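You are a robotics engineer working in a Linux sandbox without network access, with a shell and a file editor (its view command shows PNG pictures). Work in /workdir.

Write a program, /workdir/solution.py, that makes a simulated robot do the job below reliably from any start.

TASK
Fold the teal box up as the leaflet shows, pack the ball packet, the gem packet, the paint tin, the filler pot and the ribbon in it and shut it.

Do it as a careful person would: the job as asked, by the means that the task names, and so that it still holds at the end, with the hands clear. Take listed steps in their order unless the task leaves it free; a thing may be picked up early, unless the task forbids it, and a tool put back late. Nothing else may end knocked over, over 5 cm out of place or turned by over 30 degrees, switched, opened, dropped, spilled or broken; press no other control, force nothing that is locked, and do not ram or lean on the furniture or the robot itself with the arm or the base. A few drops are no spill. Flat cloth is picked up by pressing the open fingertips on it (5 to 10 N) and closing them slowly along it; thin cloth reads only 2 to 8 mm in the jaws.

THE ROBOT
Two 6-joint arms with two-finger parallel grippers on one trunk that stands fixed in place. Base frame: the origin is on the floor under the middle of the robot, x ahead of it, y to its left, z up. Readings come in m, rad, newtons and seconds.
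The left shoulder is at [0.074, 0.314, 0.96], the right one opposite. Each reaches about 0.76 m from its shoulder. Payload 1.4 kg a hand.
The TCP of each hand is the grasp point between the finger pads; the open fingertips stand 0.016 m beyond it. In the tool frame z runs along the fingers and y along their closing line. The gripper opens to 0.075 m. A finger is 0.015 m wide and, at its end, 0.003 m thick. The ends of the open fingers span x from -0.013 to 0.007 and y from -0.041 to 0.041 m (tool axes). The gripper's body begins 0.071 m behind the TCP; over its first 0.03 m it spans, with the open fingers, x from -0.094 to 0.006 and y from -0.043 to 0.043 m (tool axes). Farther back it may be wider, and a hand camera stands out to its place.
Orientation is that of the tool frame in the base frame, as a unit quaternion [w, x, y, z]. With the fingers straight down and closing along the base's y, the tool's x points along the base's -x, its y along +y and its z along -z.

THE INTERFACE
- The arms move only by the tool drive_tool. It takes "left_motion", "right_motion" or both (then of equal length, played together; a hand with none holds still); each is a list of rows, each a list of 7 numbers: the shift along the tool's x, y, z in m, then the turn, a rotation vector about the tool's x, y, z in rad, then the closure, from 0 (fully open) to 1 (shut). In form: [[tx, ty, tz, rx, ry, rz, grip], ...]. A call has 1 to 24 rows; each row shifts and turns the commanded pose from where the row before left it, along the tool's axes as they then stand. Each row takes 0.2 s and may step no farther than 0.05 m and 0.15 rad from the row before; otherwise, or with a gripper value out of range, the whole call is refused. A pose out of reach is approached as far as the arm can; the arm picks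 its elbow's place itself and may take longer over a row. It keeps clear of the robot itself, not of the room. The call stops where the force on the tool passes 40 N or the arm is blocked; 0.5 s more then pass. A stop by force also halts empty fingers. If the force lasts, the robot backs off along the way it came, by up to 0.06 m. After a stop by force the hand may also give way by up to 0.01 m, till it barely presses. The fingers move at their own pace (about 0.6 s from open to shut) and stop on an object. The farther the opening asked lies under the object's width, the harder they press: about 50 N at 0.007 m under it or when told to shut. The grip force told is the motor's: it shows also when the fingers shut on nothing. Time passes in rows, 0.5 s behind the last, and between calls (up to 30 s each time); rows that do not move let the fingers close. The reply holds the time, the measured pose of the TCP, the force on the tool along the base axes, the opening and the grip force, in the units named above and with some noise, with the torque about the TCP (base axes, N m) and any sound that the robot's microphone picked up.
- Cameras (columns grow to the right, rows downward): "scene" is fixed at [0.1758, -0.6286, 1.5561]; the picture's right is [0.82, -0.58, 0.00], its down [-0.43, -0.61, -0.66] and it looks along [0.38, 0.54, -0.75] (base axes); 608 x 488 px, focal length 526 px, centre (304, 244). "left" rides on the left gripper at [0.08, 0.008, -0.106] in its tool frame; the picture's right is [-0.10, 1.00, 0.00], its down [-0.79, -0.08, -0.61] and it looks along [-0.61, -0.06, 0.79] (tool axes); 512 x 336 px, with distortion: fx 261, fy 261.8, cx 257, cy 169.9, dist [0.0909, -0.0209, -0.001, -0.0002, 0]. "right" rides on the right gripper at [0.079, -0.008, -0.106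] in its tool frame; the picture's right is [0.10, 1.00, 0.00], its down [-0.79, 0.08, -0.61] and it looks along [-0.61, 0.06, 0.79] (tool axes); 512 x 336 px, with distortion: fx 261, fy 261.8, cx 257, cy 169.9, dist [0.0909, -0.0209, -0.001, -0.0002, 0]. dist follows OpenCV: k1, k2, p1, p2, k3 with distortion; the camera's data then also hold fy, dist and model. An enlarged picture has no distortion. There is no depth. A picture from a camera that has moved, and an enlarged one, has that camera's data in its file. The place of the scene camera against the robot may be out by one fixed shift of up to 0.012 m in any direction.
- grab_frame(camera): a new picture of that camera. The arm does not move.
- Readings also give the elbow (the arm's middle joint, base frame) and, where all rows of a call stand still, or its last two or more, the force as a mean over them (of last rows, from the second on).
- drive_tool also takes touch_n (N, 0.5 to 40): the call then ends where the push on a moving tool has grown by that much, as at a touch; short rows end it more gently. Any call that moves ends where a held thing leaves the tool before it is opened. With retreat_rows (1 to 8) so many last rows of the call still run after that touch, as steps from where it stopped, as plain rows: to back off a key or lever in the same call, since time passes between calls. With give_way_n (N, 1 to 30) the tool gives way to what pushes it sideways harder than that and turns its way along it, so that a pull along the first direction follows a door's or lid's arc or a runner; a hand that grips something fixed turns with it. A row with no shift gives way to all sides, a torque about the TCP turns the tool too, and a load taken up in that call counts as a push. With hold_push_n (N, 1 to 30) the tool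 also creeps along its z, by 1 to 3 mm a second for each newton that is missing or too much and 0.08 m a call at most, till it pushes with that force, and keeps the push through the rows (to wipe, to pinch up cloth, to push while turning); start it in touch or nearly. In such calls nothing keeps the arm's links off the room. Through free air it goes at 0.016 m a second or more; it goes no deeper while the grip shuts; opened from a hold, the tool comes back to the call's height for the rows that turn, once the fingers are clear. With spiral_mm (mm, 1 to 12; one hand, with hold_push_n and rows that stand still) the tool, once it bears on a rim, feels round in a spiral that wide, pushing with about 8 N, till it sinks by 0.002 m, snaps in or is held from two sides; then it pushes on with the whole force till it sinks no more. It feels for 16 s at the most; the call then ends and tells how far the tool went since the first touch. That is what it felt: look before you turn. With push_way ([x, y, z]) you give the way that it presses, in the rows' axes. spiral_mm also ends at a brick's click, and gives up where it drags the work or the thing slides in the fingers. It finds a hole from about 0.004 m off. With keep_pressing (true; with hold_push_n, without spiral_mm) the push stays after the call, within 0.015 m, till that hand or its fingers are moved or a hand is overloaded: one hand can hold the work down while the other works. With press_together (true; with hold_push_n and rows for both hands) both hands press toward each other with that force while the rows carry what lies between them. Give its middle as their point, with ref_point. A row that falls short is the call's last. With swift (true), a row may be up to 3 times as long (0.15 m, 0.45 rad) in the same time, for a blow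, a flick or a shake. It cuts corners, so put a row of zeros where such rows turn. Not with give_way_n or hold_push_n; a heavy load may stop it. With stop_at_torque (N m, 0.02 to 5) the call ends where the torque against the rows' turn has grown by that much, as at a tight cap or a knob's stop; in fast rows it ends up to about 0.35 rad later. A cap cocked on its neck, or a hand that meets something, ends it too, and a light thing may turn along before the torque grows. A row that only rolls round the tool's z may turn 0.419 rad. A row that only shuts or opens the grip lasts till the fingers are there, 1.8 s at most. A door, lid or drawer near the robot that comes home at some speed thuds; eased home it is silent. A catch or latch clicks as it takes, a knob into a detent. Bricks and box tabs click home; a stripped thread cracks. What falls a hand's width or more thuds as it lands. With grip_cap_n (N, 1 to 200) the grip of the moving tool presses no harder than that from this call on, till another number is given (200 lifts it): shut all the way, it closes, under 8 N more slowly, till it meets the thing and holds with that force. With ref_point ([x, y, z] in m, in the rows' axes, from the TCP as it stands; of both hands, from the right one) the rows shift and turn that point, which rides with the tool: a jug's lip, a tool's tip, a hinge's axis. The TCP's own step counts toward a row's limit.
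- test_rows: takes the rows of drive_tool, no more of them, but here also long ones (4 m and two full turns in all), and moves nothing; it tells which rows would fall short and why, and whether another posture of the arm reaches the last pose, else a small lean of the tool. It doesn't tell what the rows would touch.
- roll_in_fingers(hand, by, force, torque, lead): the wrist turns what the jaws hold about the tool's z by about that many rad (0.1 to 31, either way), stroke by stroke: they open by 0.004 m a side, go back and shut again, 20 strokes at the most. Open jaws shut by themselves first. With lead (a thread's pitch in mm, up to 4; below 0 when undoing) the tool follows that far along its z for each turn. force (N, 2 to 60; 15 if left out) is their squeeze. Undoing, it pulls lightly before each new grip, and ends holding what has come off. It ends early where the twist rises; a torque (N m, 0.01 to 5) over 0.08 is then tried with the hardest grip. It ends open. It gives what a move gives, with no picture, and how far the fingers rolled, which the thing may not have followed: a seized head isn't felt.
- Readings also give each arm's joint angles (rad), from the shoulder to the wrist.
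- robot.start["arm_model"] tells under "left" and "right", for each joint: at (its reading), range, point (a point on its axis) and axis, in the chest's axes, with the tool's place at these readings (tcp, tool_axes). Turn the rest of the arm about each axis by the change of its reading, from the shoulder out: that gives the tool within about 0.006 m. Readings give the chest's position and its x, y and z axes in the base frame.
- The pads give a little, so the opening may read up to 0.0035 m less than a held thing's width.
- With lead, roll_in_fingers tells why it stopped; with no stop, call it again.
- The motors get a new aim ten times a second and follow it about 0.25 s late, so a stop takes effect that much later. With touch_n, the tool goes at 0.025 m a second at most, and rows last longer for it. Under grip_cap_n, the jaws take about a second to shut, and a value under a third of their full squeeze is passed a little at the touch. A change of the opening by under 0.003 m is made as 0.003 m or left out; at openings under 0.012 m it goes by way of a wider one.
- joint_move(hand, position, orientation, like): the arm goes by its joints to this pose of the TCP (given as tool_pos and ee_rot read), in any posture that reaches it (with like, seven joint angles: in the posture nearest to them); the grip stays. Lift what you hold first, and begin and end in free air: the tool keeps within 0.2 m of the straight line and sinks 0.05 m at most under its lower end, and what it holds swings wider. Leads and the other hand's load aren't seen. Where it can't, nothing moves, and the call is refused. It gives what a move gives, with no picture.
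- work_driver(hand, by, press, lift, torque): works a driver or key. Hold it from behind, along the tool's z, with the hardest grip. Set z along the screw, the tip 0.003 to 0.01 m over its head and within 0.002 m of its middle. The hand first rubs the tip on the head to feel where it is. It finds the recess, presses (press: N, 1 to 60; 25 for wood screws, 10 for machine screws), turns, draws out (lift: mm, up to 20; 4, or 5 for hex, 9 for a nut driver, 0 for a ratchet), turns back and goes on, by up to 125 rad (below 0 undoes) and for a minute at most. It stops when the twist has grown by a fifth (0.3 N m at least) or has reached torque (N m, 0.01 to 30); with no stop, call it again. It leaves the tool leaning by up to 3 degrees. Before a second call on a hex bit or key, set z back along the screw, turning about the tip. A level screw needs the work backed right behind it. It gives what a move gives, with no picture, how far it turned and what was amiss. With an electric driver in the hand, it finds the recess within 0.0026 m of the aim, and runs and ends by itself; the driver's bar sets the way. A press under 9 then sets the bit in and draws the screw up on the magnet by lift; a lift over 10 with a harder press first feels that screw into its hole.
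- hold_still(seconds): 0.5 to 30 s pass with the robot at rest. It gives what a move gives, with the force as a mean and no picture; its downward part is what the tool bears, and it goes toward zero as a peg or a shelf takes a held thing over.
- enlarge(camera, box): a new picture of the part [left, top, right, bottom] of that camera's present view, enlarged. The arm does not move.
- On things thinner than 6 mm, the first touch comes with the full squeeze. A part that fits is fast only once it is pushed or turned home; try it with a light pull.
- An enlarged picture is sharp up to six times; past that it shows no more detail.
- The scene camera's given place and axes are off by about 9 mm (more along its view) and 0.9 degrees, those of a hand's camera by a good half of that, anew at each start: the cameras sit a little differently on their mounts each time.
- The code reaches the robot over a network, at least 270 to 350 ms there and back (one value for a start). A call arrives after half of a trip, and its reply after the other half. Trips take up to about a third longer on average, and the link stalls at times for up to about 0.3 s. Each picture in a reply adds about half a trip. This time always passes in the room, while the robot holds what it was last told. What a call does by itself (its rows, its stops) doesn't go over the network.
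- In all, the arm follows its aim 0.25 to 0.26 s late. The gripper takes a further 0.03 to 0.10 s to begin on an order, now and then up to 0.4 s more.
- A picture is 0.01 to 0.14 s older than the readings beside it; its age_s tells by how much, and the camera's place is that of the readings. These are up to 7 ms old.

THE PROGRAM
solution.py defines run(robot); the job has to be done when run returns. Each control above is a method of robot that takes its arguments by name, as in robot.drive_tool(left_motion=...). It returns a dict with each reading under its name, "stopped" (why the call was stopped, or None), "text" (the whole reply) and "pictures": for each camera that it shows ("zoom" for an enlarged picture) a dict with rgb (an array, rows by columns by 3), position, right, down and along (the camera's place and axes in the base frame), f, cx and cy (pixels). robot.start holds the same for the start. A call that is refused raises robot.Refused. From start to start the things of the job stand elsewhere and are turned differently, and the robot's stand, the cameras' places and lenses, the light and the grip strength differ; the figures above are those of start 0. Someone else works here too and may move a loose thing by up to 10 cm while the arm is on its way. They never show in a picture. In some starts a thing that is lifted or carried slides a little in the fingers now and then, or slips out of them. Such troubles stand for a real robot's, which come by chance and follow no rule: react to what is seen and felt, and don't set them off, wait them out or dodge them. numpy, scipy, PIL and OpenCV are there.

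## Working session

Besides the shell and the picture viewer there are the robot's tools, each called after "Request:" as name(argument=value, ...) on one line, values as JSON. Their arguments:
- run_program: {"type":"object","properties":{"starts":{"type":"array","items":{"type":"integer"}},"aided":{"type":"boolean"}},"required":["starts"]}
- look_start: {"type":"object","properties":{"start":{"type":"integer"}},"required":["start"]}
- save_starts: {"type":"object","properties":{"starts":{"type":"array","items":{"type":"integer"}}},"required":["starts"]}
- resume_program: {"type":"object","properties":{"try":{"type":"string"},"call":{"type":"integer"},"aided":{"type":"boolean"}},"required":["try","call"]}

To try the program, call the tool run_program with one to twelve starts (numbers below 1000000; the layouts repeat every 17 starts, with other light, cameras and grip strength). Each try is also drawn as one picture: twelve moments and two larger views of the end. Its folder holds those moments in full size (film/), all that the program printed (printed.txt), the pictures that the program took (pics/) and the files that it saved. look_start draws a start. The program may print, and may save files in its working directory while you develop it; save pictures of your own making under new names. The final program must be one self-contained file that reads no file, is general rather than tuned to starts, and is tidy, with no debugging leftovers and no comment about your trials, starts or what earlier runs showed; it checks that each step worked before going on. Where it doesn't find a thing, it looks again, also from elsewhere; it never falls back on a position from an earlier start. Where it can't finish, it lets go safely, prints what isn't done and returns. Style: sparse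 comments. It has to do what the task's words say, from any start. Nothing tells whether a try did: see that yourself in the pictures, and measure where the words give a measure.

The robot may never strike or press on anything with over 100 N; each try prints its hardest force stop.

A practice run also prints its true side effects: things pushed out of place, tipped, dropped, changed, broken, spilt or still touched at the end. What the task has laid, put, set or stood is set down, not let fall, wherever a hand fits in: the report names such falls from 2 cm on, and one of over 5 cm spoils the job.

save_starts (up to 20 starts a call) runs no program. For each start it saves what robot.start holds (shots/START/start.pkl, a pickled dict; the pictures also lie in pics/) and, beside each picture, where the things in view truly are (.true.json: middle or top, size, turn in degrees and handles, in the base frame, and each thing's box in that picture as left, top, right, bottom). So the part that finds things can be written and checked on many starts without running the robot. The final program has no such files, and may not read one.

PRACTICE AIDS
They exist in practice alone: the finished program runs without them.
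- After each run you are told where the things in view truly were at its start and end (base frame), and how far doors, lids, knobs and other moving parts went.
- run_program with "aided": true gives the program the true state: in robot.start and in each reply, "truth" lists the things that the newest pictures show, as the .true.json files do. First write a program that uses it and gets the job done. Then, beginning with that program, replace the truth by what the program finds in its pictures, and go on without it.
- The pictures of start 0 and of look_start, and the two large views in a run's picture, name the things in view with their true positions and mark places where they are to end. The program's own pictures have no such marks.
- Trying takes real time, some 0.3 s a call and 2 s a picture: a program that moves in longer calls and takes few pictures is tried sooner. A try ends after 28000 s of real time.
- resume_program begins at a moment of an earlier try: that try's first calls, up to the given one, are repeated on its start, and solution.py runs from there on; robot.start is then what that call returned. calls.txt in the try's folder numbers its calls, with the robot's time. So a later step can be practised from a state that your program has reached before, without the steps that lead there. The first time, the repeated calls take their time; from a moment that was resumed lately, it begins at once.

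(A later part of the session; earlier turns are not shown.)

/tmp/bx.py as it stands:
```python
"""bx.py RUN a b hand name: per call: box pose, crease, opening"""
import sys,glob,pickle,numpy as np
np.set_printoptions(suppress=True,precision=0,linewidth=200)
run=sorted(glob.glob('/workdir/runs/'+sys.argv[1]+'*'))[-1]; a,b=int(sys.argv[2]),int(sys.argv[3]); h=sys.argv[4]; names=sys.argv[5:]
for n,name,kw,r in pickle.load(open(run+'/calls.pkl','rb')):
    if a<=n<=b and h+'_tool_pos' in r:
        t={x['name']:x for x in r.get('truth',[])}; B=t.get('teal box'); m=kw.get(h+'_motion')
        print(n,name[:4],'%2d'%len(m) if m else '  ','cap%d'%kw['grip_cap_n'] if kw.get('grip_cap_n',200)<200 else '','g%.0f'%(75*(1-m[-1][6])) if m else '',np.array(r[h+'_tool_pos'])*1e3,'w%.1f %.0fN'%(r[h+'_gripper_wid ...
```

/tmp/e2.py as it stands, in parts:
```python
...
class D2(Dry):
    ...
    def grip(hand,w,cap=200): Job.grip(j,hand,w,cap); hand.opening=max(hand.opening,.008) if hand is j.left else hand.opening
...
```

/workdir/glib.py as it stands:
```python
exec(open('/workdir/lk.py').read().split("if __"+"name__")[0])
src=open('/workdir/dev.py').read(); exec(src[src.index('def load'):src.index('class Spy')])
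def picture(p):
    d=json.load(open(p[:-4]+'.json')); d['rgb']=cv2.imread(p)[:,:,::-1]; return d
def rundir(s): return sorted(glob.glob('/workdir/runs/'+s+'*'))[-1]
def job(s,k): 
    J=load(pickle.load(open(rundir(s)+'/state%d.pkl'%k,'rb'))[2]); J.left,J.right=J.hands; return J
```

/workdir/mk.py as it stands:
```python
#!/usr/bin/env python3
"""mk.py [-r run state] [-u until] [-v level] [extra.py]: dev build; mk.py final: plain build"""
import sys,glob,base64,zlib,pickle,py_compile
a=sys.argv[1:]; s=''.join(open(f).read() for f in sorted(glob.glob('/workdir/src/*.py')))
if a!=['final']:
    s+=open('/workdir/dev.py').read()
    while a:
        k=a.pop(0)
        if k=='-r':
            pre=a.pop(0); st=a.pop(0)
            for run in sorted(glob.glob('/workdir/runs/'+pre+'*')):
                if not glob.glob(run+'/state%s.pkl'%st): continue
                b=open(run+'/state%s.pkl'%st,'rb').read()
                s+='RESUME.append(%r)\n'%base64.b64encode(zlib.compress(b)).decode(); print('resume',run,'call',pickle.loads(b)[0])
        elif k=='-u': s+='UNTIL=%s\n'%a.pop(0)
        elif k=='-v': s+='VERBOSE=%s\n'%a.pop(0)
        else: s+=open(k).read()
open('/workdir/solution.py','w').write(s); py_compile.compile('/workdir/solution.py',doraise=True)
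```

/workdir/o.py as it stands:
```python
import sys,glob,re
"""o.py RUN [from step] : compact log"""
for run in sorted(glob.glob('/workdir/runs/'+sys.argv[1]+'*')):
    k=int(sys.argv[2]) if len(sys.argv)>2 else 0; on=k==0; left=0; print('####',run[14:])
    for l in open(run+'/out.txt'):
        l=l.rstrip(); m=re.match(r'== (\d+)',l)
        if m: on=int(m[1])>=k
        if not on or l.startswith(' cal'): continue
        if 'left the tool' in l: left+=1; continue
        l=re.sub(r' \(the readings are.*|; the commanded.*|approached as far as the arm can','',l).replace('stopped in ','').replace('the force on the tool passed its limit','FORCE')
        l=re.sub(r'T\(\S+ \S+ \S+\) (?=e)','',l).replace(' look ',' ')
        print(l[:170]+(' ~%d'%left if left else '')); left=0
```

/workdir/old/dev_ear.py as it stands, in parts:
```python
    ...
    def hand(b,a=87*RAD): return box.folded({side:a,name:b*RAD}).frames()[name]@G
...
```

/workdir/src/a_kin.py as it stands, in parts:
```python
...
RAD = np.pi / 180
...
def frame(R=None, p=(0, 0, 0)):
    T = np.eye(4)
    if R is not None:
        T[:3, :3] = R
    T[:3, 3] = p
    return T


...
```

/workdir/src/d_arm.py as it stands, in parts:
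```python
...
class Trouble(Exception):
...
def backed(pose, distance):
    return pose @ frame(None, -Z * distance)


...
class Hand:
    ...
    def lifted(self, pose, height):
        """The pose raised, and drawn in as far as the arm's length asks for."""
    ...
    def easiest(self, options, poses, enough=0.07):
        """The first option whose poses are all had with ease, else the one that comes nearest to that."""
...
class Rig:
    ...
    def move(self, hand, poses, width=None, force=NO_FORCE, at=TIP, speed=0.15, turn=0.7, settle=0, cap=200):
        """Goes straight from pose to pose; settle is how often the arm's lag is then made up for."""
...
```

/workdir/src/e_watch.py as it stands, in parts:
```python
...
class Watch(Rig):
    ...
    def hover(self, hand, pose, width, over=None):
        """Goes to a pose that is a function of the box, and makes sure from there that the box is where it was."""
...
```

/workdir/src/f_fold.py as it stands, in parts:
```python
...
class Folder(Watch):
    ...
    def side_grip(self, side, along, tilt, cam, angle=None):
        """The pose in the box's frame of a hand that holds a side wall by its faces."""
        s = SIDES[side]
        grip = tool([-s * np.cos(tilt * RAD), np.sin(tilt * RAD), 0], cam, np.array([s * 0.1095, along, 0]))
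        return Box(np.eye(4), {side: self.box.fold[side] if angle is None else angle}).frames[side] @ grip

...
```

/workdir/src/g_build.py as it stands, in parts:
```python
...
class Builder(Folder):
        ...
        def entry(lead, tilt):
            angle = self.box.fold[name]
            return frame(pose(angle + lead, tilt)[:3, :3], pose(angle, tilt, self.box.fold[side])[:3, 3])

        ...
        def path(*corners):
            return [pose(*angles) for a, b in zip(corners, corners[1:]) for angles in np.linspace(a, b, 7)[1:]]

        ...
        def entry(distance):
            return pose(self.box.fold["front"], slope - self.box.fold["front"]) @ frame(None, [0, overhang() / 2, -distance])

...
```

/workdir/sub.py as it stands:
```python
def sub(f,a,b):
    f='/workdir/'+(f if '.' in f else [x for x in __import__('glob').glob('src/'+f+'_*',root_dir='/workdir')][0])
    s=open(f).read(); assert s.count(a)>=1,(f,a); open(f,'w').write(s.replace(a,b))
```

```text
truly, at the start (base frame, m): teal box middle [0.497, -0.162, 0.741], turned 164.0 degrees; ball packet middle [0.517, 0.182, 0.758], turned -109.0 degrees; teal box inside top [0.497, -0.164, 0.743], turned 164.0 degrees; gem packet middle [0.429, 0.17, 0.757], turned -109.0 degrees; paint tin middle [0.376, 0.272, 0.758], turned -109.0 degrees; filler pot middle [0.35, 0.196, 0.758], turned -109.0 degrees; ribbon middle [0.454, 0.246, 0.757], turned -109.0 degrees; teal box right side middle [0.393, -0.131, 0.741], turned to -0.0 degrees (shut 90.0, open 0.0); teal box right front ear middle [0.425, -0.024, 0.741], turned to -0.0 degrees (shut 90.0, open 0.0); supplies board middle [0.453, 0.204, 0.758], turned -109.0 degrees; teal box right back ear middle [0.362, -0.239, 0.741], turned to 0.0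 degrees (shut 90.0, open 0.0); teal box front wall middle [0.529, -0.053, 0.741], turned to -0.0 degrees (shut 90.0, open 0.0); teal box wall top middle [0.538, -0.025, 0.741], turned to -0.0 degrees (shut 90.0, open 0.0); teal box back wall middle [0.465, -0.271, 0.741], turned to -0.0 degrees (shut 90.0, open 0.0); teal box inner wall middle [0.546, 0.004, 0.741], turned to -0.0 degrees (shut 90.0, open 0.0); teal box right lid wing middle [0.34, -0.35, 0.741], turned to 0.0 degrees (shut 90.0, open 0.0)
truly, at the end (base frame, m): teal box middle [0.412, -0.171, 0.742], turned 180.0 degrees; ball packet middle [0.517, 0.182, 0.758], turned -109.0 degrees; teal box inside top [0.412, -0.173, 0.743], turned 180.0 degrees; gem packet middle [0.429, 0.17, 0.757], turned -109.0 degrees; paint tin middle [0.376, 0.272, 0.758], turned -109.0 degrees; filler pot middle [0.35, 0.196, 0.758], turned -109.0 degrees; ribbon middle [0.454, 0.246, 0.757], turned -109.0 degrees; teal box right side middle [0.32, -0.171, 0.766], turned to 68.4 degrees (shut 90.0, open 0.0); teal box right back ear middle [0.32, -0.283, 0.766], turned to 0.0 degrees (shut 90.0, open 0.0); teal box right front ear middle [0.321, -0.058, 0.766], turned to 0.0 degrees (shut 90.0, open 0.0); teal box back wall middle [0.411, -0.285, 0.742], turned to -0.2 degrees (shut 90.0, open 0.0); teal box front wall middle [0.412, -0.058, 0.742], turned to 0.1 degrees (shut 90.0, open 0.0); teal box left side middle [0.495, -0.172, 0.768], turned to 86.0 degrees (shut 90.0, open 0.0); teal box wall top middle [0.413, -0.028, 0.742], turned to -0.0 degrees (shut 90.0, open 0.0); teal box left back ear middle [0.499, -0.284, 0.768], turned to -9.5 degrees (shut 90.0, open 0.0); teal box inner wall middle [0.413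, 0.001, 0.742], turned to 0.0 degrees (shut 90.0, open 0.0)
truly, parts that move: teal box right side turns from 90 (shut) to 0 (open) degrees: -0 at the start, -0 to 117.1 on the way, 68.4 at the end; teal box right front ear turns from 90 (shut) to 0 (open) degrees: -0 at the start, -0 to -0 on the way, 0 at the end; teal box right back ear turns from 90 (shut) to 0 (open) degrees: 0 at the start, 0 to 0 on the way, 0 at the end; teal box front wall turns from 90 (shut) to 0 (open) degrees: -0 at the start, -0 to 0.1 on the way, 0.1 at the end; teal box wall top turns from 90 (shut) to 0 (open) degrees: -0 at the start, -0 to -0 on the way, -0 at the end; teal box back wall turns from 90 (shut) to 0 (open) degrees: -0 at the start, -0.3 to 0.4 on the way, -0.2 at the end; teal box inner wall turns from 90 (shut) to 0 (open) degrees: -0 at the start, -0 to -0 on the way, 0 at the end; teal box right lid wing turns from 90 (shut) to 0 (open) degrees: 0 at the start, 0 to 0.5 on the way, 0.5 at the end

start 48: the program ran to its end; ended at 277 s after 143 calls; force stops 0; side effects: none; picture: runs/076_start48/film.png
truly, at the start (base frame, m): teal box middle [0.4, -0.221, 0.741], turned 176.0 degrees; ball packet middle [0.499, 0.128, 0.758], turned -136.0 degrees; teal box inside top [0.4, -0.223, 0.743], turned 176.0 degrees; gem packet middle [0.415, 0.158, 0.757], turned -136.0 degrees; paint tin middle [0.415, 0.273, 0.758], turned -136.0 degrees; filler pot middle [0.358, 0.218, 0.758], turned -136.0 degrees; ribbon middle [0.473, 0.213, 0.757], turned -136.0 degrees; teal box right front ear middle [0.299, -0.102, 0.741], turned to -0.0 degrees (shut 90.0, open 0.0); teal box front wall middle [0.407, -0.108, 0.741], turned to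 -0.0 degrees (shut 90.0, open 0.0); teal box wall top middle [0.409, -0.078, 0.741], turned to -0.0 degrees (shut 90.0, open 0.0); teal box right side middle [0.292, -0.214, 0.741], turned to -0.0 degrees (shut 90.0, open 0.0); teal box inner wall middle [0.411, -0.049, 0.741], turned to -0.0 degrees (shut 90.0, open 0.0); supplies board middle [0.452, 0.177, 0.758], turned -136.0 degrees; teal box left front ear middle [0.515, -0.115, 0.741], turned to -0.0 degrees (shut 90.0, open 0.0); teal box right back ear middle [0.285, -0.327, 0.741], turned to 0.0 degrees (shut 90.0, open 0.0); teal box left side middle [0.508, -0.228, 0.741], turned to -0.0 degrees (shut 90.0, open 0.0)
truly, at the end (base frame, m): teal box middle [0.389, -0.239, 0.742], turned 179.0 degrees; ball packet middle [0.499, 0.128, 0.758], turned -136.0 degrees; teal box inside top [0.389, -0.241, 0.743], turned 179.0 degrees; gem packet middle [0.415, 0.158, 0.757], turned -136.0 degrees; paint tin middle [0.415, 0.273, 0.758], turned -136.0 degrees; filler pot middle [0.358, 0.218, 0.758], turned -136.0 degrees; ribbon middle [0.473, 0.213, 0.757], turned -136.0 degrees; teal box right side middle [0.302, -0.238, 0.767], turned to 76.8 degrees (shut 90.0, open 0.0); teal box right back ear middle [0.3, -0.35, 0.767], turned to 0.2 degrees (shut 90.0, open 0.0); teal box right front ear middle [0.304, -0.125, 0.767], turned to 0.1 degrees (shut 90.0, open 0.0); teal box back wall middle [0.387, -0.353, 0.742], turned to -0.1 degrees (shut 90.0, open 0.0); teal box front wall middle [0.391, -0.126, 0.742], turned to 0.0 degrees (shut 90.0, open 0.0); teal box left side middle [0.474, -0.241, 0.768], turned to 82.6 degrees (shut 90.0, open 0.0); teal box wall top middle [0.392, -0.096, 0.742],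 turned to -0.0 degrees (shut 90.0, open 0.0); teal box left back ear middle [0.472, -0.353, 0.768], turned to -1.1 degrees (shut 90.0, open 0.0); teal box left front ear middle [0.477, -0.128, 0.768], turned to -1.1 degrees (shut 90.0, open 0.0)
truly, parts that move: teal box right front ear turns from 90 (shut) to 0 (open) degrees: -0 at the start, -0 to 0.1 on the way, 0.1 at the end; teal box front wall turns from 90 (shut) to 0 (open) degrees: -0 at the start, -0 to 0.2 on the way, 0 at the end; teal box wall top turns from 90 (shut) to 0 (open) degrees: -0 at the start, -0 to -0 on the way, -0 at the end; teal box right side turns from 90 (shut) to 0 (open) degrees: -0 at the start, -0 to 130.6 on the way, 76.8 at the end; teal box inner wall turns from 90 (shut) to 0 (open) degrees: -0 at the start, -0 to -0 on the way, 0 at the end; teal box left front ear turns from 90 (shut) to 0 (open) degrees: -0 at the start, -9.9 to -0 on the way, -1.1 at the end; teal box right back ear turns from 90 (shut) to 0 (open) degrees: 0 at the start, 0 to 0.2 on the way, 0.2 at the end; teal box left side turns from 90 (shut) to 0 (open) degrees: -0 at the start, -0 to 141 on the way, 82.6 at the end

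start 35: the program ran to its end; ended at 272 s after 138 calls; force stops 1, the hardest at 40 N; side effects: none; picture: runs/076_start35/film.png
truly, at the start (base frame, m): teal box middle [0.382, -0.198, 0.741], turned 170.0 degrees; ball packet middle [0.508, 0.204, 0.758], turned -39.0 degrees; teal box inside top [0.382, -0.2, 0.743], turned 170.0 degrees; gem packet middle [0.49, 0.117, 0.757], turned -39.0 degrees; paint tin middle [0.375, 0.102, 0.758], turned -39.0 degrees; filler pot middle [0.438, 0.052, 0.758], turned -39.0 degrees; ribbon middle [0.427, 0.167, 0.757], turned -39.0 degrees; teal box right side middle [0.276, -0.18, 0.741], turned to -0.0 degrees (shut 90.0, open 0.0); supplies board middle [0.466, 0.151, 0.758], turned -39.0 degrees; teal box front wall middle [0.401, -0.087, 0.741], turned to -0.0 degrees (shut 90.0, open 0.0); teal box right front ear middle [0.294, -0.069, 0.741], turned to -0.0 degrees (shut 90.0, open 0.0); teal box back wall middle [0.363, -0.31, 0.741], turned to -0.0 degrees (shut 90.0, open 0.0); teal box wall top middle [0.406, -0.057, 0.741], turned to -0.0 degrees (shut 90.0, open 0.0); teal box right back ear middle [0.257, -0.291, 0.741], turned to 0.0 degrees (shut 90.0, open 0.0); teal box left side middle [0.489, -0.216, 0.741], turned to -0.0 degrees (shut 90.0, open 0.0); teal box inner wall middle [0.411, -0.028, 0.741], turned to -0.0 degrees (shut 90.0, open 0.0)
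truly, at the end (base frame, m): teal box middle [0.382, -0.272, 0.742], turned -179.0 degrees; ball packet middle [0.508, 0.204, 0.758], turned -39.0 degrees; teal box inside top [0.382, -0.274, 0.743], turned -179.0 degrees; gem packet middle [0.49, 0.117, 0.757], turned -39.0 degrees; paint tin middle [0.375, 0.102, 0.758], turned -39.0 degrees; filler pot middle [0.438, 0.052, 0.758], turned -39.0 degrees; ribbon middle [0.427, 0.167, 0.757], turned -39.0 degrees; teal box right side middle [0.293, -0.273, 0.767], turned to 74.7 degrees (shut 90.0, open 0.0); teal box right back ear middle [0.295, -0.385, 0.767], turned to 0.3 degrees (shut 90.0, open 0.0); teal box right front ear middle [0.292, -0.16, 0.767], turned to 0.0 degrees (shut 90.0, open 0.0); teal box back wall middle [0.383, -0.385, 0.742], turned to -0.0 degrees (shut 90.0, open 0.0); teal box front wall middle [0.381, -0.159, 0.742], turned to 0.1 degrees (shut 90.0, open 0.0); teal box left side middle [0.465, -0.271, 0.768], turned to 85.7 degrees (shut 90.0, open 0.0); teal box wall top middle [0.381, -0.129, 0.742], turned to -0.0 degrees (shut 90.0, open 0.0); teal box left back ear middle [0.471, -0.383, 0.768], turned to -9.5 degrees (shut 90.0, open 0.0); teal box left front ear middle [0.469, -0.159, 0.768], turned to -9.2 degrees (shut 90.0, open 0.0)
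truly, parts that move: teal box right side turns from 90 (shut) to 0 (open) degrees: -0 at the start, -0 to 127.3 on the way, 74.7 at the end; teal box front wall turns from 90 (shut) to 0 (open) degrees: -0 at the start, -0 to 0.2 on the way, 0.1 at the end; teal box right front ear turns from 90 (shut) to 0 (open) degrees: -0 at the start, -0 to 0.1 on the way, 0 at the end; teal box back wall turns from 90 (shut) to 0 (open) degrees: -0 at the start, -0.2 to 0.6 on the way, -0 at the end; teal box wall top turns from 90 (shut) to 0 (open) degrees: -0 at the start, -0 to -0 on the way, -0 at the end; teal box right back ear turns from 90 (shut) to 0 (open) degrees: 0 at the start, 0 to 0.5 on the way, 0.3 at the end; teal box left side turns from 90 (shut) to 0 (open) degrees: -0 at the start, -0 to 146.1 on the way, 85.7 at the end; teal box inner wall turns from 90 (shut) to 0 (open) degrees: -0 at the start, -0 to -0 on the way, -0 at the end

start 36: the program ran to its end; ended at 456 s after 232 calls; force stops 0; side effects: none; picture: runs/076_start36/film.png
truly, at the start (base frame, m): teal box middle [0.464, -0.191, 0.741], turned 162.0 degrees; ball packet middle [0.401, 0.278, 0.758], turned 47.0 degrees; teal box inside top [0.464, -0.193, 0.743], turned 162.0 degrees; gem packet middle [0.487, 0.253, 0.757], turned 47.0 degrees; paint tin middle [0.493, 0.138, 0.758], turned 47.0 degrees; filler pot middle [0.548, 0.196, 0.758], turned 47.0 degrees; ribbon middle [0.432, 0.195, 0.757], turned 47.0 degrees; supplies board middle [0.451, 0.232, 0.758], turned 47.0 degrees; teal box right side middle [0.361, -0.157, 0.741], turned to -0.0 degrees (shut 90.0, open 0.0); teal box right front ear middle [0.397, -0.05, 0.741], turned to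 -0.0 degrees (shut 90.0, open 0.0); teal box right back ear middle [0.326, -0.264, 0.741], turned to 0.0 degrees (shut 90.0, open 0.0); teal box front wall middle [0.499, -0.083, 0.741], turned to -0.0 degrees (shut 90.0, open 0.0); teal box wall top middle [0.509, -0.055, 0.741], turned to -0.0 degrees (shut 90.0, open 0.0); teal box inner wall middle [0.518, -0.027, 0.741], turned to -0.0 degrees (shut 90.0, open 0.0); teal box back wall middle [0.429, -0.299, 0.741], turned to -0.0 degrees (shut 90.0, open 0.0); teal box right lid wing middle [0.301, -0.374, 0.741], turned to 0.0 degrees (shut 90.0, open 0.0)
truly, at the end (base frame, m): teal box middle [0.426, -0.178, 0.742], turned 178.0 degrees; ball packet middle [0.401, 0.278, 0.758], turned 47.0 degrees; teal box inside top [0.426, -0.179, 0.743], turned 178.0 degrees; gem packet middle [0.487, 0.253, 0.757], turned 47.0 degrees; paint tin middle [0.493, 0.138, 0.758], turned 47.0 degrees; filler pot middle [0.548, 0.196, 0.758], turned 47.0 degrees; ribbon middle [0.432, 0.195, 0.757], turned 47.0 degrees; teal box left side middle [0.511, -0.18, 0.768], turned to 81.6 degrees (shut 90.0, open 0.0); teal box left back ear middle [0.509, -0.292, 0.768], turned to -1.3 degrees (shut 90.0, open 0.0); teal box left front ear middle [0.515, -0.067, 0.768], turned to -1.3 degrees (shut 90.0, open 0.0); teal box back wall middle [0.423, -0.291, 0.742], turned to -0.3 degrees (shut 90.0, open 0.0); teal box front wall middle [0.429, -0.064, 0.742], turned to 0.1 degrees (shut 90.0, open 0.0); teal box wall top middle [0.43, -0.034, 0.742], turned to 0.0 degrees (shut 90.0, open 0.0); teal box right side middle [0.34, -0.175, 0.768], turned to 80.3 degrees (shut 90.0, open 0.0); teal box inner wall middle [0.43,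 -0.005, 0.742], turned to 0.1 degrees (shut 90.0, open 0.0); leaflet middle [0.774, -0.183, 0.873], turned -97.0 degrees
truly, parts that move: teal box right side turns from 90 (shut) to 0 (open) degrees: -0 at the start, -0 to 137.2 on the way, 80.3 at the end; teal box right front ear turns from 90 (shut) to 0 (open) degrees: -0 at the start, -5.4 to 0.1 on the way, -0.6 at the end; teal box right back ear turns from 90 (shut) to 0 (open) degrees: 0 at the start, -5.4 to 0.1 on the way, -0.6 at the end; teal box front wall turns from 90 (shut) to 0 (open) degrees: -0 at the start, -0 to 1.9 on the way, 0.1 at the end; teal box wall top turns from 90 (shut) to 0 (open) degrees: -0 at the start, -0.1 to 0.1 on the way, 0 at the end; teal box inner wall turns from 90 (shut) to 0 (open) degrees: -0 at the start, -0 to 0.1 on the way, 0.1 at the end; teal box back wall turns from 90 (shut) to 0 (open) degrees: -0 at the start, -0.3 to 2 on the way, -0.3 at the end; teal box right lid wing turns from 90 (shut) to 0 (open) degrees: 0 at the start, 0 to 0.1 on the way, 0.1 at the end

start 37: the program ran to its end; ended at 256 s after 125 calls; force stops 0; side effects: none; picture: runs/076_start37/film.png
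truly, at the start (base frame, m): teal box middle [0.424, -0.391, 0.741], turned 161.0 degrees; ball packet middle [0.439, 0.04, 0.758], turned 152.0 degrees; teal box inside top [0.424, -0.393, 0.743], turned 161.0 degrees; gem packet middle [0.441, 0.13, 0.757], turned 152.0 degrees; paint tin middle [0.551, 0.165, 0.758], turned 152.0 degrees; filler pot middle [0.48, 0.203, 0.758], turned 152.0 degrees; ribbon middle [0.512, 0.092, 0.757], turned 152.0 degrees; teal box right front ear middle [0.359, -0.25, 0.741], turned to -0.0 degrees (shut 90.0, open 0.0); teal box right side middle [0.322, -0.356, 0.741], turned to -0.0 degrees (shut 90.0, open 0.0); teal box inner wall middle [0.48, -0.228, 0.741], turned to -0.0 degrees (shut 90.0, open 0.0); teal box wall top middle [0.471, -0.256, 0.741], turned to -0.0 degrees (shut 90.0, open 0.0); teal box front wall middle [0.461, -0.284, 0.741], turned to -0.0 degrees (shut 90.0, open 0.0); supplies board middle [0.471, 0.1, 0.758], turned 152.0 degrees; teal box right back ear middle [0.285, -0.462, 0.741], turned to 0.0 degrees (shut 90.0, open 0.0); teal box left front ear middle [0.563, -0.32, 0.741], turned to -0.0 degrees (shut 90.0, open 0.0); teal box back wall middle [0.387, -0.498, 0.741], turned to -0.0 degrees (shut 90.0, open 0.0)
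truly, at the end (base frame, m): teal box middle [0.387, -0.295, 0.742], turned -179.0 degrees; ball packet middle [0.439, 0.04, 0.758], turned 152.0 degrees; teal box inside top [0.387, -0.297, 0.743], turned -179.0 degrees; gem packet middle [0.441, 0.13, 0.757], turned 152.0 degrees; paint tin middle [0.551, 0.165, 0.758], turned 152.0 degrees; filler pot middle [0.48, 0.203, 0.758], turned 152.0 degrees; ribbon middle [0.512, 0.092, 0.757], turned 152.0 degrees; teal box right side middle [0.298, -0.296, 0.767], turned to 74.3 degrees (shut 90.0, open 0.0); teal box right back ear middle [0.3, -0.409, 0.767], turned to -0.0 degrees (shut 90.0, open 0.0); teal box back wall middle [0.389, -0.409, 0.742], turned to 0.0 degrees (shut 90.0, open 0.0); teal box right front ear middle [0.297, -0.184, 0.767], turned to -0.0 degrees (shut 90.0, open 0.0); teal box left side middle [0.471, -0.294, 0.768], turned to 85.3 degrees (shut 90.0, open 0.0); teal box left back ear middle [0.477, -0.406, 0.768], turned to -8.8 degrees (shut 90.0, open 0.0); teal box front wall middle [0.386, -0.182, 0.742], turned to 0.2 degrees (shut 90.0, open 0.0); teal box right lid wing middle [0.293, -0.521, 0.742], turned to 0.6 degrees (shut 90.0, open 0.0); teal box lid middle [0.39, -0.517, 0.742], turned to -0.0 degrees (shut 90.0, open 0.0)
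truly, parts that move: teal box right front ear turns from 90 (shut) to 0 (open) degrees: -0 at the start, -0 to -0 on the way, -0 at the end; teal box right side turns from 90 (shut) to 0 (open) degrees: -0 at the start, -0 to 126.7 on the way, 74.3 at the end; teal box inner wall turns from 90 (shut) to 0 (open) degrees: -0 at the start, -0 to -0 on the way, -0 at the end; teal box wall top turns from 90 (shut) to 0 (open) degrees: -0 at the start, -0 to -0 on the way, -0 at the end; teal box front wall turns from 90 (shut) to 0 (open) degrees: -0 at the start, -0 to 0.2 on the way, 0.2 at the end; teal box right back ear turns from 90 (shut) to 0 (open) degrees: 0 at the start, 0 to 0 on the way, -0 at the end; teal box left front ear turns from 90 (shut) to 0 (open) degrees: -0 at the start, -21.5 to -0 on the way, -8.7 at the end; teal box back wall turns from 90 (shut) to 0 (open) degrees: -0 at the start, -0.2 to 0.2 on the way, 0 at the end

start 38: the program ran to its end; ended at 291 s after 140 calls; force stops 0; side effects: none; picture: runs/076_start38/film.png
truly, at the start (base frame, m): teal box middle [0.4, -0.189, 0.741], turned 152.0 degrees; ball packet middle [0.481, 0.148, 0.758], turned 132.0 degrees; teal box inside top [0.4, -0.19, 0.743], turned 152.0 degrees; gem packet middle [0.514, 0.231, 0.757], turned 132.0 degrees; paint tin middle [0.63, 0.226, 0.758], turned 132.0 degrees; filler pot middle [0.576, 0.286, 0.758], turned 132.0 degrees; ribbon middle [0.567, 0.171, 0.757], turned 132.0 degrees; teal box right side middle [0.304, -0.139, 0.741], turned to -0.0 degrees (shut 90.0, open 0.0); teal box right front ear middle [0.357, -0.039, 0.741], turned to -0.0 degrees (shut 90.0, open 0.0); teal box right back ear middle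 [0.253, -0.239, 0.741], turned to 0.0 degrees (shut 90.0, open 0.0); teal box front wall middle [0.453, -0.088, 0.741], turned to -0.0 degrees (shut 90.0, open 0.0); teal box wall top middle [0.467, -0.062, 0.741], turned to -0.0 degrees (shut 90.0, open 0.0); teal box inner wall middle [0.48, -0.036, 0.741], turned to -0.0 degrees (shut 90.0, open 0.0); teal box back wall middle [0.348, -0.289, 0.741], turned to -0.0 degrees (shut 90.0, open 0.0); supplies board middle [0.532, 0.193, 0.758], turned 132.0 degrees; teal box right lid wing middle [0.21, -0.343, 0.741], turned to 0.0 degrees (shut 90.0, open 0.0)
truly, at the end (base frame, m): teal box middle [0.392, -0.202, 0.742], turned 180.0 degrees; ball packet middle [0.481, 0.148, 0.758], turned 132.0 degrees; teal box inside top [0.391, -0.203, 0.743], turned 180.0 degrees; gem packet middle [0.514, 0.231, 0.757], turned 132.0 degrees; paint tin middle [0.63, 0.226, 0.758], turned 132.0 degrees; filler pot middle [0.576, 0.286, 0.758], turned 132.0 degrees; ribbon middle [0.567, 0.171, 0.757], turned 132.0 degrees; teal box right side middle [0.303, -0.201, 0.767], turned to 75.4 degrees (shut 90.0, open 0.0); teal box right back ear middle [0.303, -0.314, 0.767], turned to 0.4 degrees (shut 90.0, open 0.0); teal box right front ear middle [0.304, -0.089, 0.767], turned to 0.0 degrees (shut 90.0, open 0.0); teal box back wall middle [0.391, -0.315, 0.741], turned to -0.0 degrees (shut 90.0, open 0.0); teal box front wall middle [0.392, -0.088, 0.742], turned to 0.1 degrees (shut 90.0, open 0.0); teal box left side middle [0.475, -0.202, 0.768], turned to 86.1 degrees (shut 90.0, open 0.0); teal box wall top middle [0.392, -0.058, 0.742], turned to -0.0 degrees (shut 90.0, open 0.0); teal box left back ear middle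 [0.48, -0.314, 0.768], turned to -10.8 degrees (shut 90.0, open 0.0); teal box left front ear middle [0.481, -0.09, 0.768], turned to -10.6 degrees (shut 90.0, open 0.0)
truly, parts that move: teal box right side turns from 90 (shut) to 0 (open) degrees: -0 at the start, -0 to 128.5 on the way, 75.4 at the end; teal box right front ear turns from 90 (shut) to 0 (open) degrees: -0 at the start, -0 to -0 on the way, 0 at the end; teal box right back ear turns from 90 (shut) to 0 (open) degrees: 0 at the start, 0 to 0.5 on the way, 0.4 at the end; teal box front wall turns from 90 (shut) to 0 (open) degrees: -0 at the start, -0 to 0.1 on the way, 0.1 at the end; teal box wall top turns from 90 (shut) to 0 (open) degrees: -0 at the start, -0 to -0 on the way, -0 at the end; teal box inner wall turns from 90 (shut) to 0 (open) degrees: -0 at the start, -0 to -0 on the way, -0 at the end; teal box back wall turns from 90 (shut) to 0 (open) degrees: -0 at the start, -0.2 to 0.2 on the way, -0 at the end; teal box right lid wing turns from 90 (shut) to 0 (open) degrees: 0 at the start, 0 to 0 on the way, 0 at the end
```

```bash
cd /workdir; python3 /tmp/rl.py 076 far near | cut -c1-80; python3 o.py 076_start32 1 | cut -c1-150; python3 o.py 076_start36 1 | cut -c1-120
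```

```text
far 17
76_17 #101 x419 1->19 lean38  51.1/5 50.0/15 49.0/15
76_29 #113 x415 1->17 lean38  49.7/0 49.3/24 48.6/14
76_30 #98 x406 1->1 lean38  53.1/12 52.9/23 44.5/0
76_30 #113 x399 1->3 lean2  52.7/12 50.6/12 49.3/16 43.3/0 42.6/0
76_30 #133 x391 3->23 lean39  49.3/17 49.3/24 48.1/17
76_31 #46 x400 -0->17 lean39  51.2/9 50.4/18 48.4/14
76_32 #46 x351 0->3 lean5  54.3/5 51.2/3 49.9/14 43.4/0 42.6/0
76_32 #64 x339 3->20 lean38  54.1/5 51.0/5 49.9/16 48.1/14
76_33 #97 x407 1->18 lean38  52.9/6 52.7/20 48.5/15
76_35 #46 x396 -0->16 lean39  50.3/7 49.6/16 48.5/16
76_36 #113 x405 1->4 lean1  50.0/11 49.6/23 40.7/0 40.0/0
76_36 #131 x396 4->22 lean39  51.8/10 50.3/14 48.5/10
76_37 #44 x433 0->18 lean39  49.8/14 49.6/24 48.2/17
76_38 #46 x400 0->3 lean39  53.3/22 53.3/23 44.2/0
76_38 #63 x393 3->21 lean39  53.6/10 53.3/23 49.4/15
76_43 #98 x405 1->18 lean39  50.0/12 49.6/22 48.1/13
76_48 #46 x400 -0->17 lean39  52.6/12 52.5/24 48.1/18
near 13
76_17 #47 x505 -0->13 lean35  51.5/9 50.8/14 50.4/20 49.7/15
76_29 #44 x499 -0->12 lean32  56.5/7 52.9/4 50.0/7 49.3/18 48.6/14
76_29 #61 x501 12->22 lean32  50.0/16 48.6/24 48.2/16
76_30 #46 x457 0->16 lean37  54.6/9 52.5/11 52.1/23 48.9/15
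76_31 #94 x402 2->20 lean39  56.0/5 52.4/15 48.8/10
76_32 #134 x401 2->18 lean38  55.4/5 53.0/8 51.5/15 48.6/16
76_33 #44 x488 0->17 lean37  53.1/8 52.9/19 49.5/16
76_35 #106 x398 1->19 lean38  57.0/6 54.0/7 51.4/7 51.1/21 49.6/15
76_36 #45 x449 0->15 lean37  54.4/7 52.9/13 50.3/9 49.6/21 49.6/16
76_37 #96 x400 1->16 lean39  53.4/6 53.0/23 49.2/13
76_38 #110 x403 1->21 lean38  57.7/6 54.6/5 51.5/7 50.4/16 48.9/13
76_43 #44 x477 0->18 lean38  56.2/5 52.9/4 50.0/6 49.6/19 48.5/14
76_48 #111 x401 2->20 lean39  53.6/6 50.5/7 48.9/14 48.8/24 48.8/18
#### 076_start32
== 1 the side walls #36 t=87
 #58 r n126 0.93 e(-11 1 -0.5 z1.8) far 3/4 ~1
 #74 r n94 0.89 e(-11 1 0.1 z1.6) far 20/20
A pinch is broken off: the card isn't in the fingers
 #89 r n74 0.76 e(-12 2 -0.5 z0.9) far 33/32
 #112 r n83 0.86 e(-11 1 -0.2 z0.9) far 76/76 ~1
 #144 r n94 0.99 e(-10 1 0.1 z1.2) near 18/18
A pinch is broken off: the card isn't in the fingers
 #159 r n74 0.99 e(-11 1 0.0 z1.6) near 33/32
Trouble with the side walls: the box has been moved
  ! #167 row 2 (right hand): FORCE at 41 N
Trouble with the side walls: row 2 (right hand): FORCE at 41 N
  ! #176 row 2 (right hand): FORCE at 40 N
Trouble with the side walls: row 2 (right hand): FORCE at 40 N
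  ! #185 row 2 (right hand): FORCE at 40 N
Trouble with the side walls: row 2 (right hand): FORCE at 40 N
  ! #194 row 2 (right hand): FORCE at 48 N
Trouble with the side walls: row 2 (right hand): FORCE at 48 N
GAVE UP
== end #198 t=416 T(0.436 -0.173 -2) near 32
#### 076_start36
== 1 the side walls #36 t=83
 #56 r n99 1.00 e(-16 1 -0.6 z1.5) near 15/15
A pinch is broken off: the card isn't in the fingers
 #70 r n71 1.00 e(-15 2 -0.4 z1.4) near 27/27
 #90 r n97 0.99 e(-16 2 -0.1 z1.1) near 67/67
 #124 r n116 0.86 e(-15 4 -0.3 z0.2) far 4/5 ~1
 #140 r n96 1.00 e(-16 2 -0.3 z2.8) far 22/23
A pinch is broken off: the card isn't in the fingers
 #155 r n72 0.81 e(-17 4 -0.8 z0.4) far 37/37
Trouble with the side walls: the box has been moved
 #192 r n87 1.00 e(-15 1 -0.9 z3.1) far 80/80
 #211 r n112 0.99 e(-15 3 -0.6 z0.8) near 82/81
 #232 r n86 0.99 e(-15 5 -0.1 z1.8) far 81/82
== end #232 t=455 T(0.426 -0.178 -2) near 80 far 82
```

```bash
cd /workdir && python3 /tmp/bx.py 076_start32 145 177 right "right side" "left side" | cut -c1-150; python3 /tmp/bx.py 076_start32 75 90 right "right side" "left side" | cut -c1-150
```

```text
145 driv  1  g62 [ 307. -157.  819.] w61.6 0N [-2. -3.  1.] (array([ 411., -170.,  742.]), 0, 0) [17.9, 75.4] 
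146 driv  1  g62 [ 304. -159.  818.] w61.6 0N [ 1.  0. -0.] (array([ 411., -170.,  742.]), 0, 0) [17.9, 75.4] 
147 driv  4  g62 [ 304. -160.  767.] w61.6 0N [-1.  0.  1.] (array([ 411., -170.,  742.]), 0, 0) [17.9, 75.4] 
148 driv  1  g62 [ 304. -160.  766.] w61.6 0N [-0. -1.  1.] (array([ 411., -170.,  742.]), 0, 0) [17.9, 75.4] 
149 driv  2  g62 [ 304. -161.  760.] w61.6 0N [-2. -0.  6.] (array([ 411., -170.,  741.]), 0, 0) [17.9, 75.4] 
150 driv  2  g62 [ 303. -161.  759.] w61.6 0N [-2.  2.  8.] (array([ 411., -170.,  741.]), 0, 0) [17.9, 75.4] 
151 driv  7  g26 [ 301. -160.  769.] w29.4 16N [-0.  2.  8.] (array([ 413., -170.,  741.]), 0, 0) [29.1, 75.2] 
152 driv 16 cap15 g0 [ 326. -162.  786.] w16.6 10N [-2. -0.  0.] (array([ 435., -172.,  744.]), -1, 1) [44.2, 75.1] 
153 driv  1 cap15 g0 [ 330. -162.  789.] w15.1 10N [-0.  0.  0.] (array([ 438., -172.,  744.]), -1, 2) [46.3, 75.1] 
154 driv  3  g0 [ 336. -161.  794.] w7.5 16N [-0. -1.  2.] (array([ 434., -171.,  741.]), -1, 0) [67.0, 75.0] 
155 driv  3  g38 [ 331. -163.  794.] w37.4 0N [-2. -1. -0.] (array([ 446., -173.,  742.]), -2, 0) [32.0, 75.0] 
156 driv  1  g38 [ 331. -162.  794.] w37.4 0N [ 1. -1. -0.] (array([ 446., -173.,  742.]), -2, 0) [32.0, 75.0] 
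157 driv  4  g75 [ 302. -161.  841.] w74.9 0N [ 2.  1. -1.] (array([ 446., -173.,  742.]), -2, 0) [32.0, 75.0] 
158 driv  1  g75 [ 301. -160.  842.] w74.9 0N [ 4.  1. -1.] (array([ 446., -173.,  742.]), -2, 0) [32.0, 75.0] 
160 driv  1  g75 [ 301. -160.  842.] w74.9 0N [0. 0. 0.] (array([ 446., -173.,  742.]), -2, 0) [32.0, 75.0] 
161 driv 24  g75 [ 314. -470.  967.] w74.9 0N [1. 0. 1.] (array([ 446., -173.,  742.]), -2, 0) [32.0, None] 
162 driv  3  g75 [ 297. -492.  979.] w74.9 0N [-1.  1. -1.] (array([ 446., -173.,  742.]), -2, 0) [32.0, None] 
163 driv 24  g75 [ 504. -284.  890.] w74.9 0N [-8. -0. -1.] (array([ 446., -173.,  742.]), -2, 0) [32.0, 75.0] 
164 driv 12  g36 [ 535. -179.  758.] w35.6 0N [-15.  -4.   2.] (array([ 446., -173.,  742.]), -2, 0) [32.0, 75.0] 
166 driv  2  g36 [ 524. -179.  781.] w35.9 0N [ 7.  3. -2.] (array([ 446., -173.,  742.]), -2, 0) [32.0, 75.0] 
167 driv  2  g36 [ 520. -181.  759.] w35.9 0N [6. 1. 2.] (array([ 436., -173.,  742.]), -2, 0) [32.0, 75.5] STOP
168 join      [ 524. -179.  759.] w33.0 0N [-10.  -3.   1.] (array([ 436., -173.,  742.]), -2, 0) [32.0, 75.5] 
169 driv  1  g56 [ 519. -179.  762.] w55.9 0N [3. 2. 0.] (array([ 436., -173.,  742.]), -2, 0) [32.0, 75.5] 
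170 driv 24  g75 [ 418. -429.  950.] w74.9 0N [ 5. -1.  2.] (array([ 436., -173.,  742.]), -2, 0) [32.0, 75.5] 
171 driv 12  g75 [ 299. -494.  979.] w74.9 0N [ 3. -2.  1.] (array([ 436., -173.,  742.]), -2, 0) [32.0, None] 
172 driv 24  g75 [ 503. -294.  894.] w74.9 0N [-6.  1. -1.] (array([ 436., -173.,  742.]), -2, 0) [32.0, 75.5] 
173 driv 13  g36 [ 539. -178.  759.] w35.6 0N [-1.  1.  2.] (array([ 436., -173.,  742.]), -2, 0) [32.0, 75.5] 
175 driv  2  g36 [ 524. -169.  776.] w35.9 0N [ 8.  1. -2.] (array([ 436., -173.,  742.]), -2, 0) [32.0, 75.5] 
176 driv  2  g36 [ 523. -171.  760.] w35.9 0N [4. 1. 1.] (array([ 436., -173.,  742.]), -2, 0) [32.0, 75.5] STOP
177 join      [ 526. -169.  759.] w35.9 0N [10.  1. -2.] (array([ 436., -173.,  742.]), -2, 0) [32.0, 75.5] 
75 driv  1  g61 [449. -95. 818.] w61.6 0N [ 3.  1. -0.] (array([ 345., -139.,  742.]), 18, 0) [0.0, 20.5] 
76 driv  1  g61 [449. -94. 819.] w61.6 0N [ 0.  1. -1.] (array([ 345., -139.,  742.]), 18, 0) [0.0, 20.5] 
77 driv  4  g61 [451. -92. 772.] w61.6 0N [0. 1. 1.] (array([ 345., -139.,  742.]), 18, 0) [0.0, 20.5] 
78 driv  1  g61 [448. -94. 766.] w61.6 0N [-2.  0.  1.] (array([ 345., -139.,  742.]), 18, 0) [0.0, 20.5] 
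79 driv  2  g61 [449. -95. 761.] w61.6 0N [-0.  0.  4.] (array([ 345., -139.,  741.]), 18, 0) [0.0, 20.5] 
80 driv  2  g61 [448. -94. 760.] w61.6 0N [0. 0. 7.] (array([ 345., -139.,  741.]), 18, 0) [0.0, 20.5] 
81 driv  7  g26 [449. -93. 770.] w28.1 14N [0. 1. 8.] (array([ 342., -141.,  741.]), 18, 0) [0.0, 34.7] 
82 driv 15 cap15 g0 [ 424. -104.  783.] w15.9 10N [4. 2. 2.] (array([ 321., -152.,  741.]), 19, 0) [0.0, 51.1] 
83 driv  1 cap15 g0 [ 424. -105.  784.] w15.6 8N [-4. -3.  0.] (array([ 321., -153.,  742.]), 19, 0) [0.2, 51.1] 
84 driv  3  g0 [ 419. -109.  791.] w8.1 18N [0. 0. 4.] (array([ 322., -153.,  741.]), 19, 0) [0.2, 67.6] 
85 driv  3  g38 [ 424. -105.  791.] w38.2 0N [-2. -1.  1.] (array([ 311., -158.,  742.]), 20, 0) [0.2, 32.4] 
86 driv  1  g38 [ 424. -105.  791.] w38.2 0N [-2. -1. -0.] (array([ 311., -158.,  742.]), 20, 0) [0.2, 32.4] 
87 driv  4  g75 [453. -92. 841.] w74.9 0N [-5. -3. -0.] (array([ 311., -158.,  742.]), 20, 0) [None, 32.4] 
88 driv  1  g75 [454. -92. 842.] w74.9 0N [-2. -0. -0.] (array([ 311., -158.,  742.]), 20, 0) [None, 32.4] 
90 driv  5  g75 [ 420. -110.  840.] w74.9 0N [ 2.  1. -1.] (array([ 311., -158.,  742.]), 20, 0) [0.2, 32.4] 
```

```bash
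cd /workdir && cat > /tmp/p2.py <<'E'
import sys; sys.path.insert(0,'/workdir')
from sub import sub
sub('f','''        self.upright = -4 * RAD if self.way == "roll" else 0''','''        self.upright = 0 if self.way != "roll" else -7 * RAD if crease == "far" else -4 * RAD''')
sub('f','''        self.grip(self.right, 0)
        if not 0.0003 < self.right.opening < 0.006:
            raise Trouble("the card isn't in the fingers")
''','''        for _ in range(3):
            self.grip(self.right, 0)
            if 0.0003 < self.right.opening < 0.006:
                return
        raise Trouble("the card isn't in the fingers")
''')
sub('f','''0, 0.5 * p.force, speed=0.015, cap=15)''','''0, 0.3 * p.force, speed=0.015, cap=15)''')
sub('f','''        side, *how = self.right.easiest(list(itertools.product(*grips)), key_poses, 0.1)
        self.hover(self.right, lambda: backed(self.box.pose @ self.side_grip(side, *how), 0.05), 0.036)
        self.move(self.right, self.box.pose @ self.side_grip(side, *how), settle=1)
''','''        def entry(angle):
            return self.box.pose @ frame(self.side_grip(side, *how, angle)[:3, :3], self.side_grip(side, *how)[:3, 3])

        side, *how = self.right.easiest(list(itertools.product(*grips)), key_poses, 0.1)
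        angle = self.right.easiest((None, 89, 100), lambda angle: [backed(entry(angle), 0.05)], 0.02)
        self.hover(self.right, lambda: backed(entry(angle), 0.05), 0.036)
        self.move(self.right, entry(angle), settle=1)
''')
sub('d','''        way = [hand.want, pose]
''','''        way = [hand.want, hand.lifted(pose, 0)]
''')
E
python3 /tmp/p2.py && ./mk.py && python3 /tmp/e2.py "((7,(.39,-.03)),)" 2>&1 | tail -5 | cut -c1-400
```

```text
TROUBLE shutting the lid the lid doesn't stay shut
7 (0.39, -0.03) 1.1s bal 250/18>180/17 [38 26] w40 c7 | gem 250/18>180/17 [-42  -4] w34 c11 | pai 160/18>90/17 [-30  41] w45 c5 | fil 175/18>90/24 [-23 -51] w48 c8 | rib 175/18>59/10 [ 26 -23] w44 c5
    shutting lid/l/steady 0.01 J4+
```

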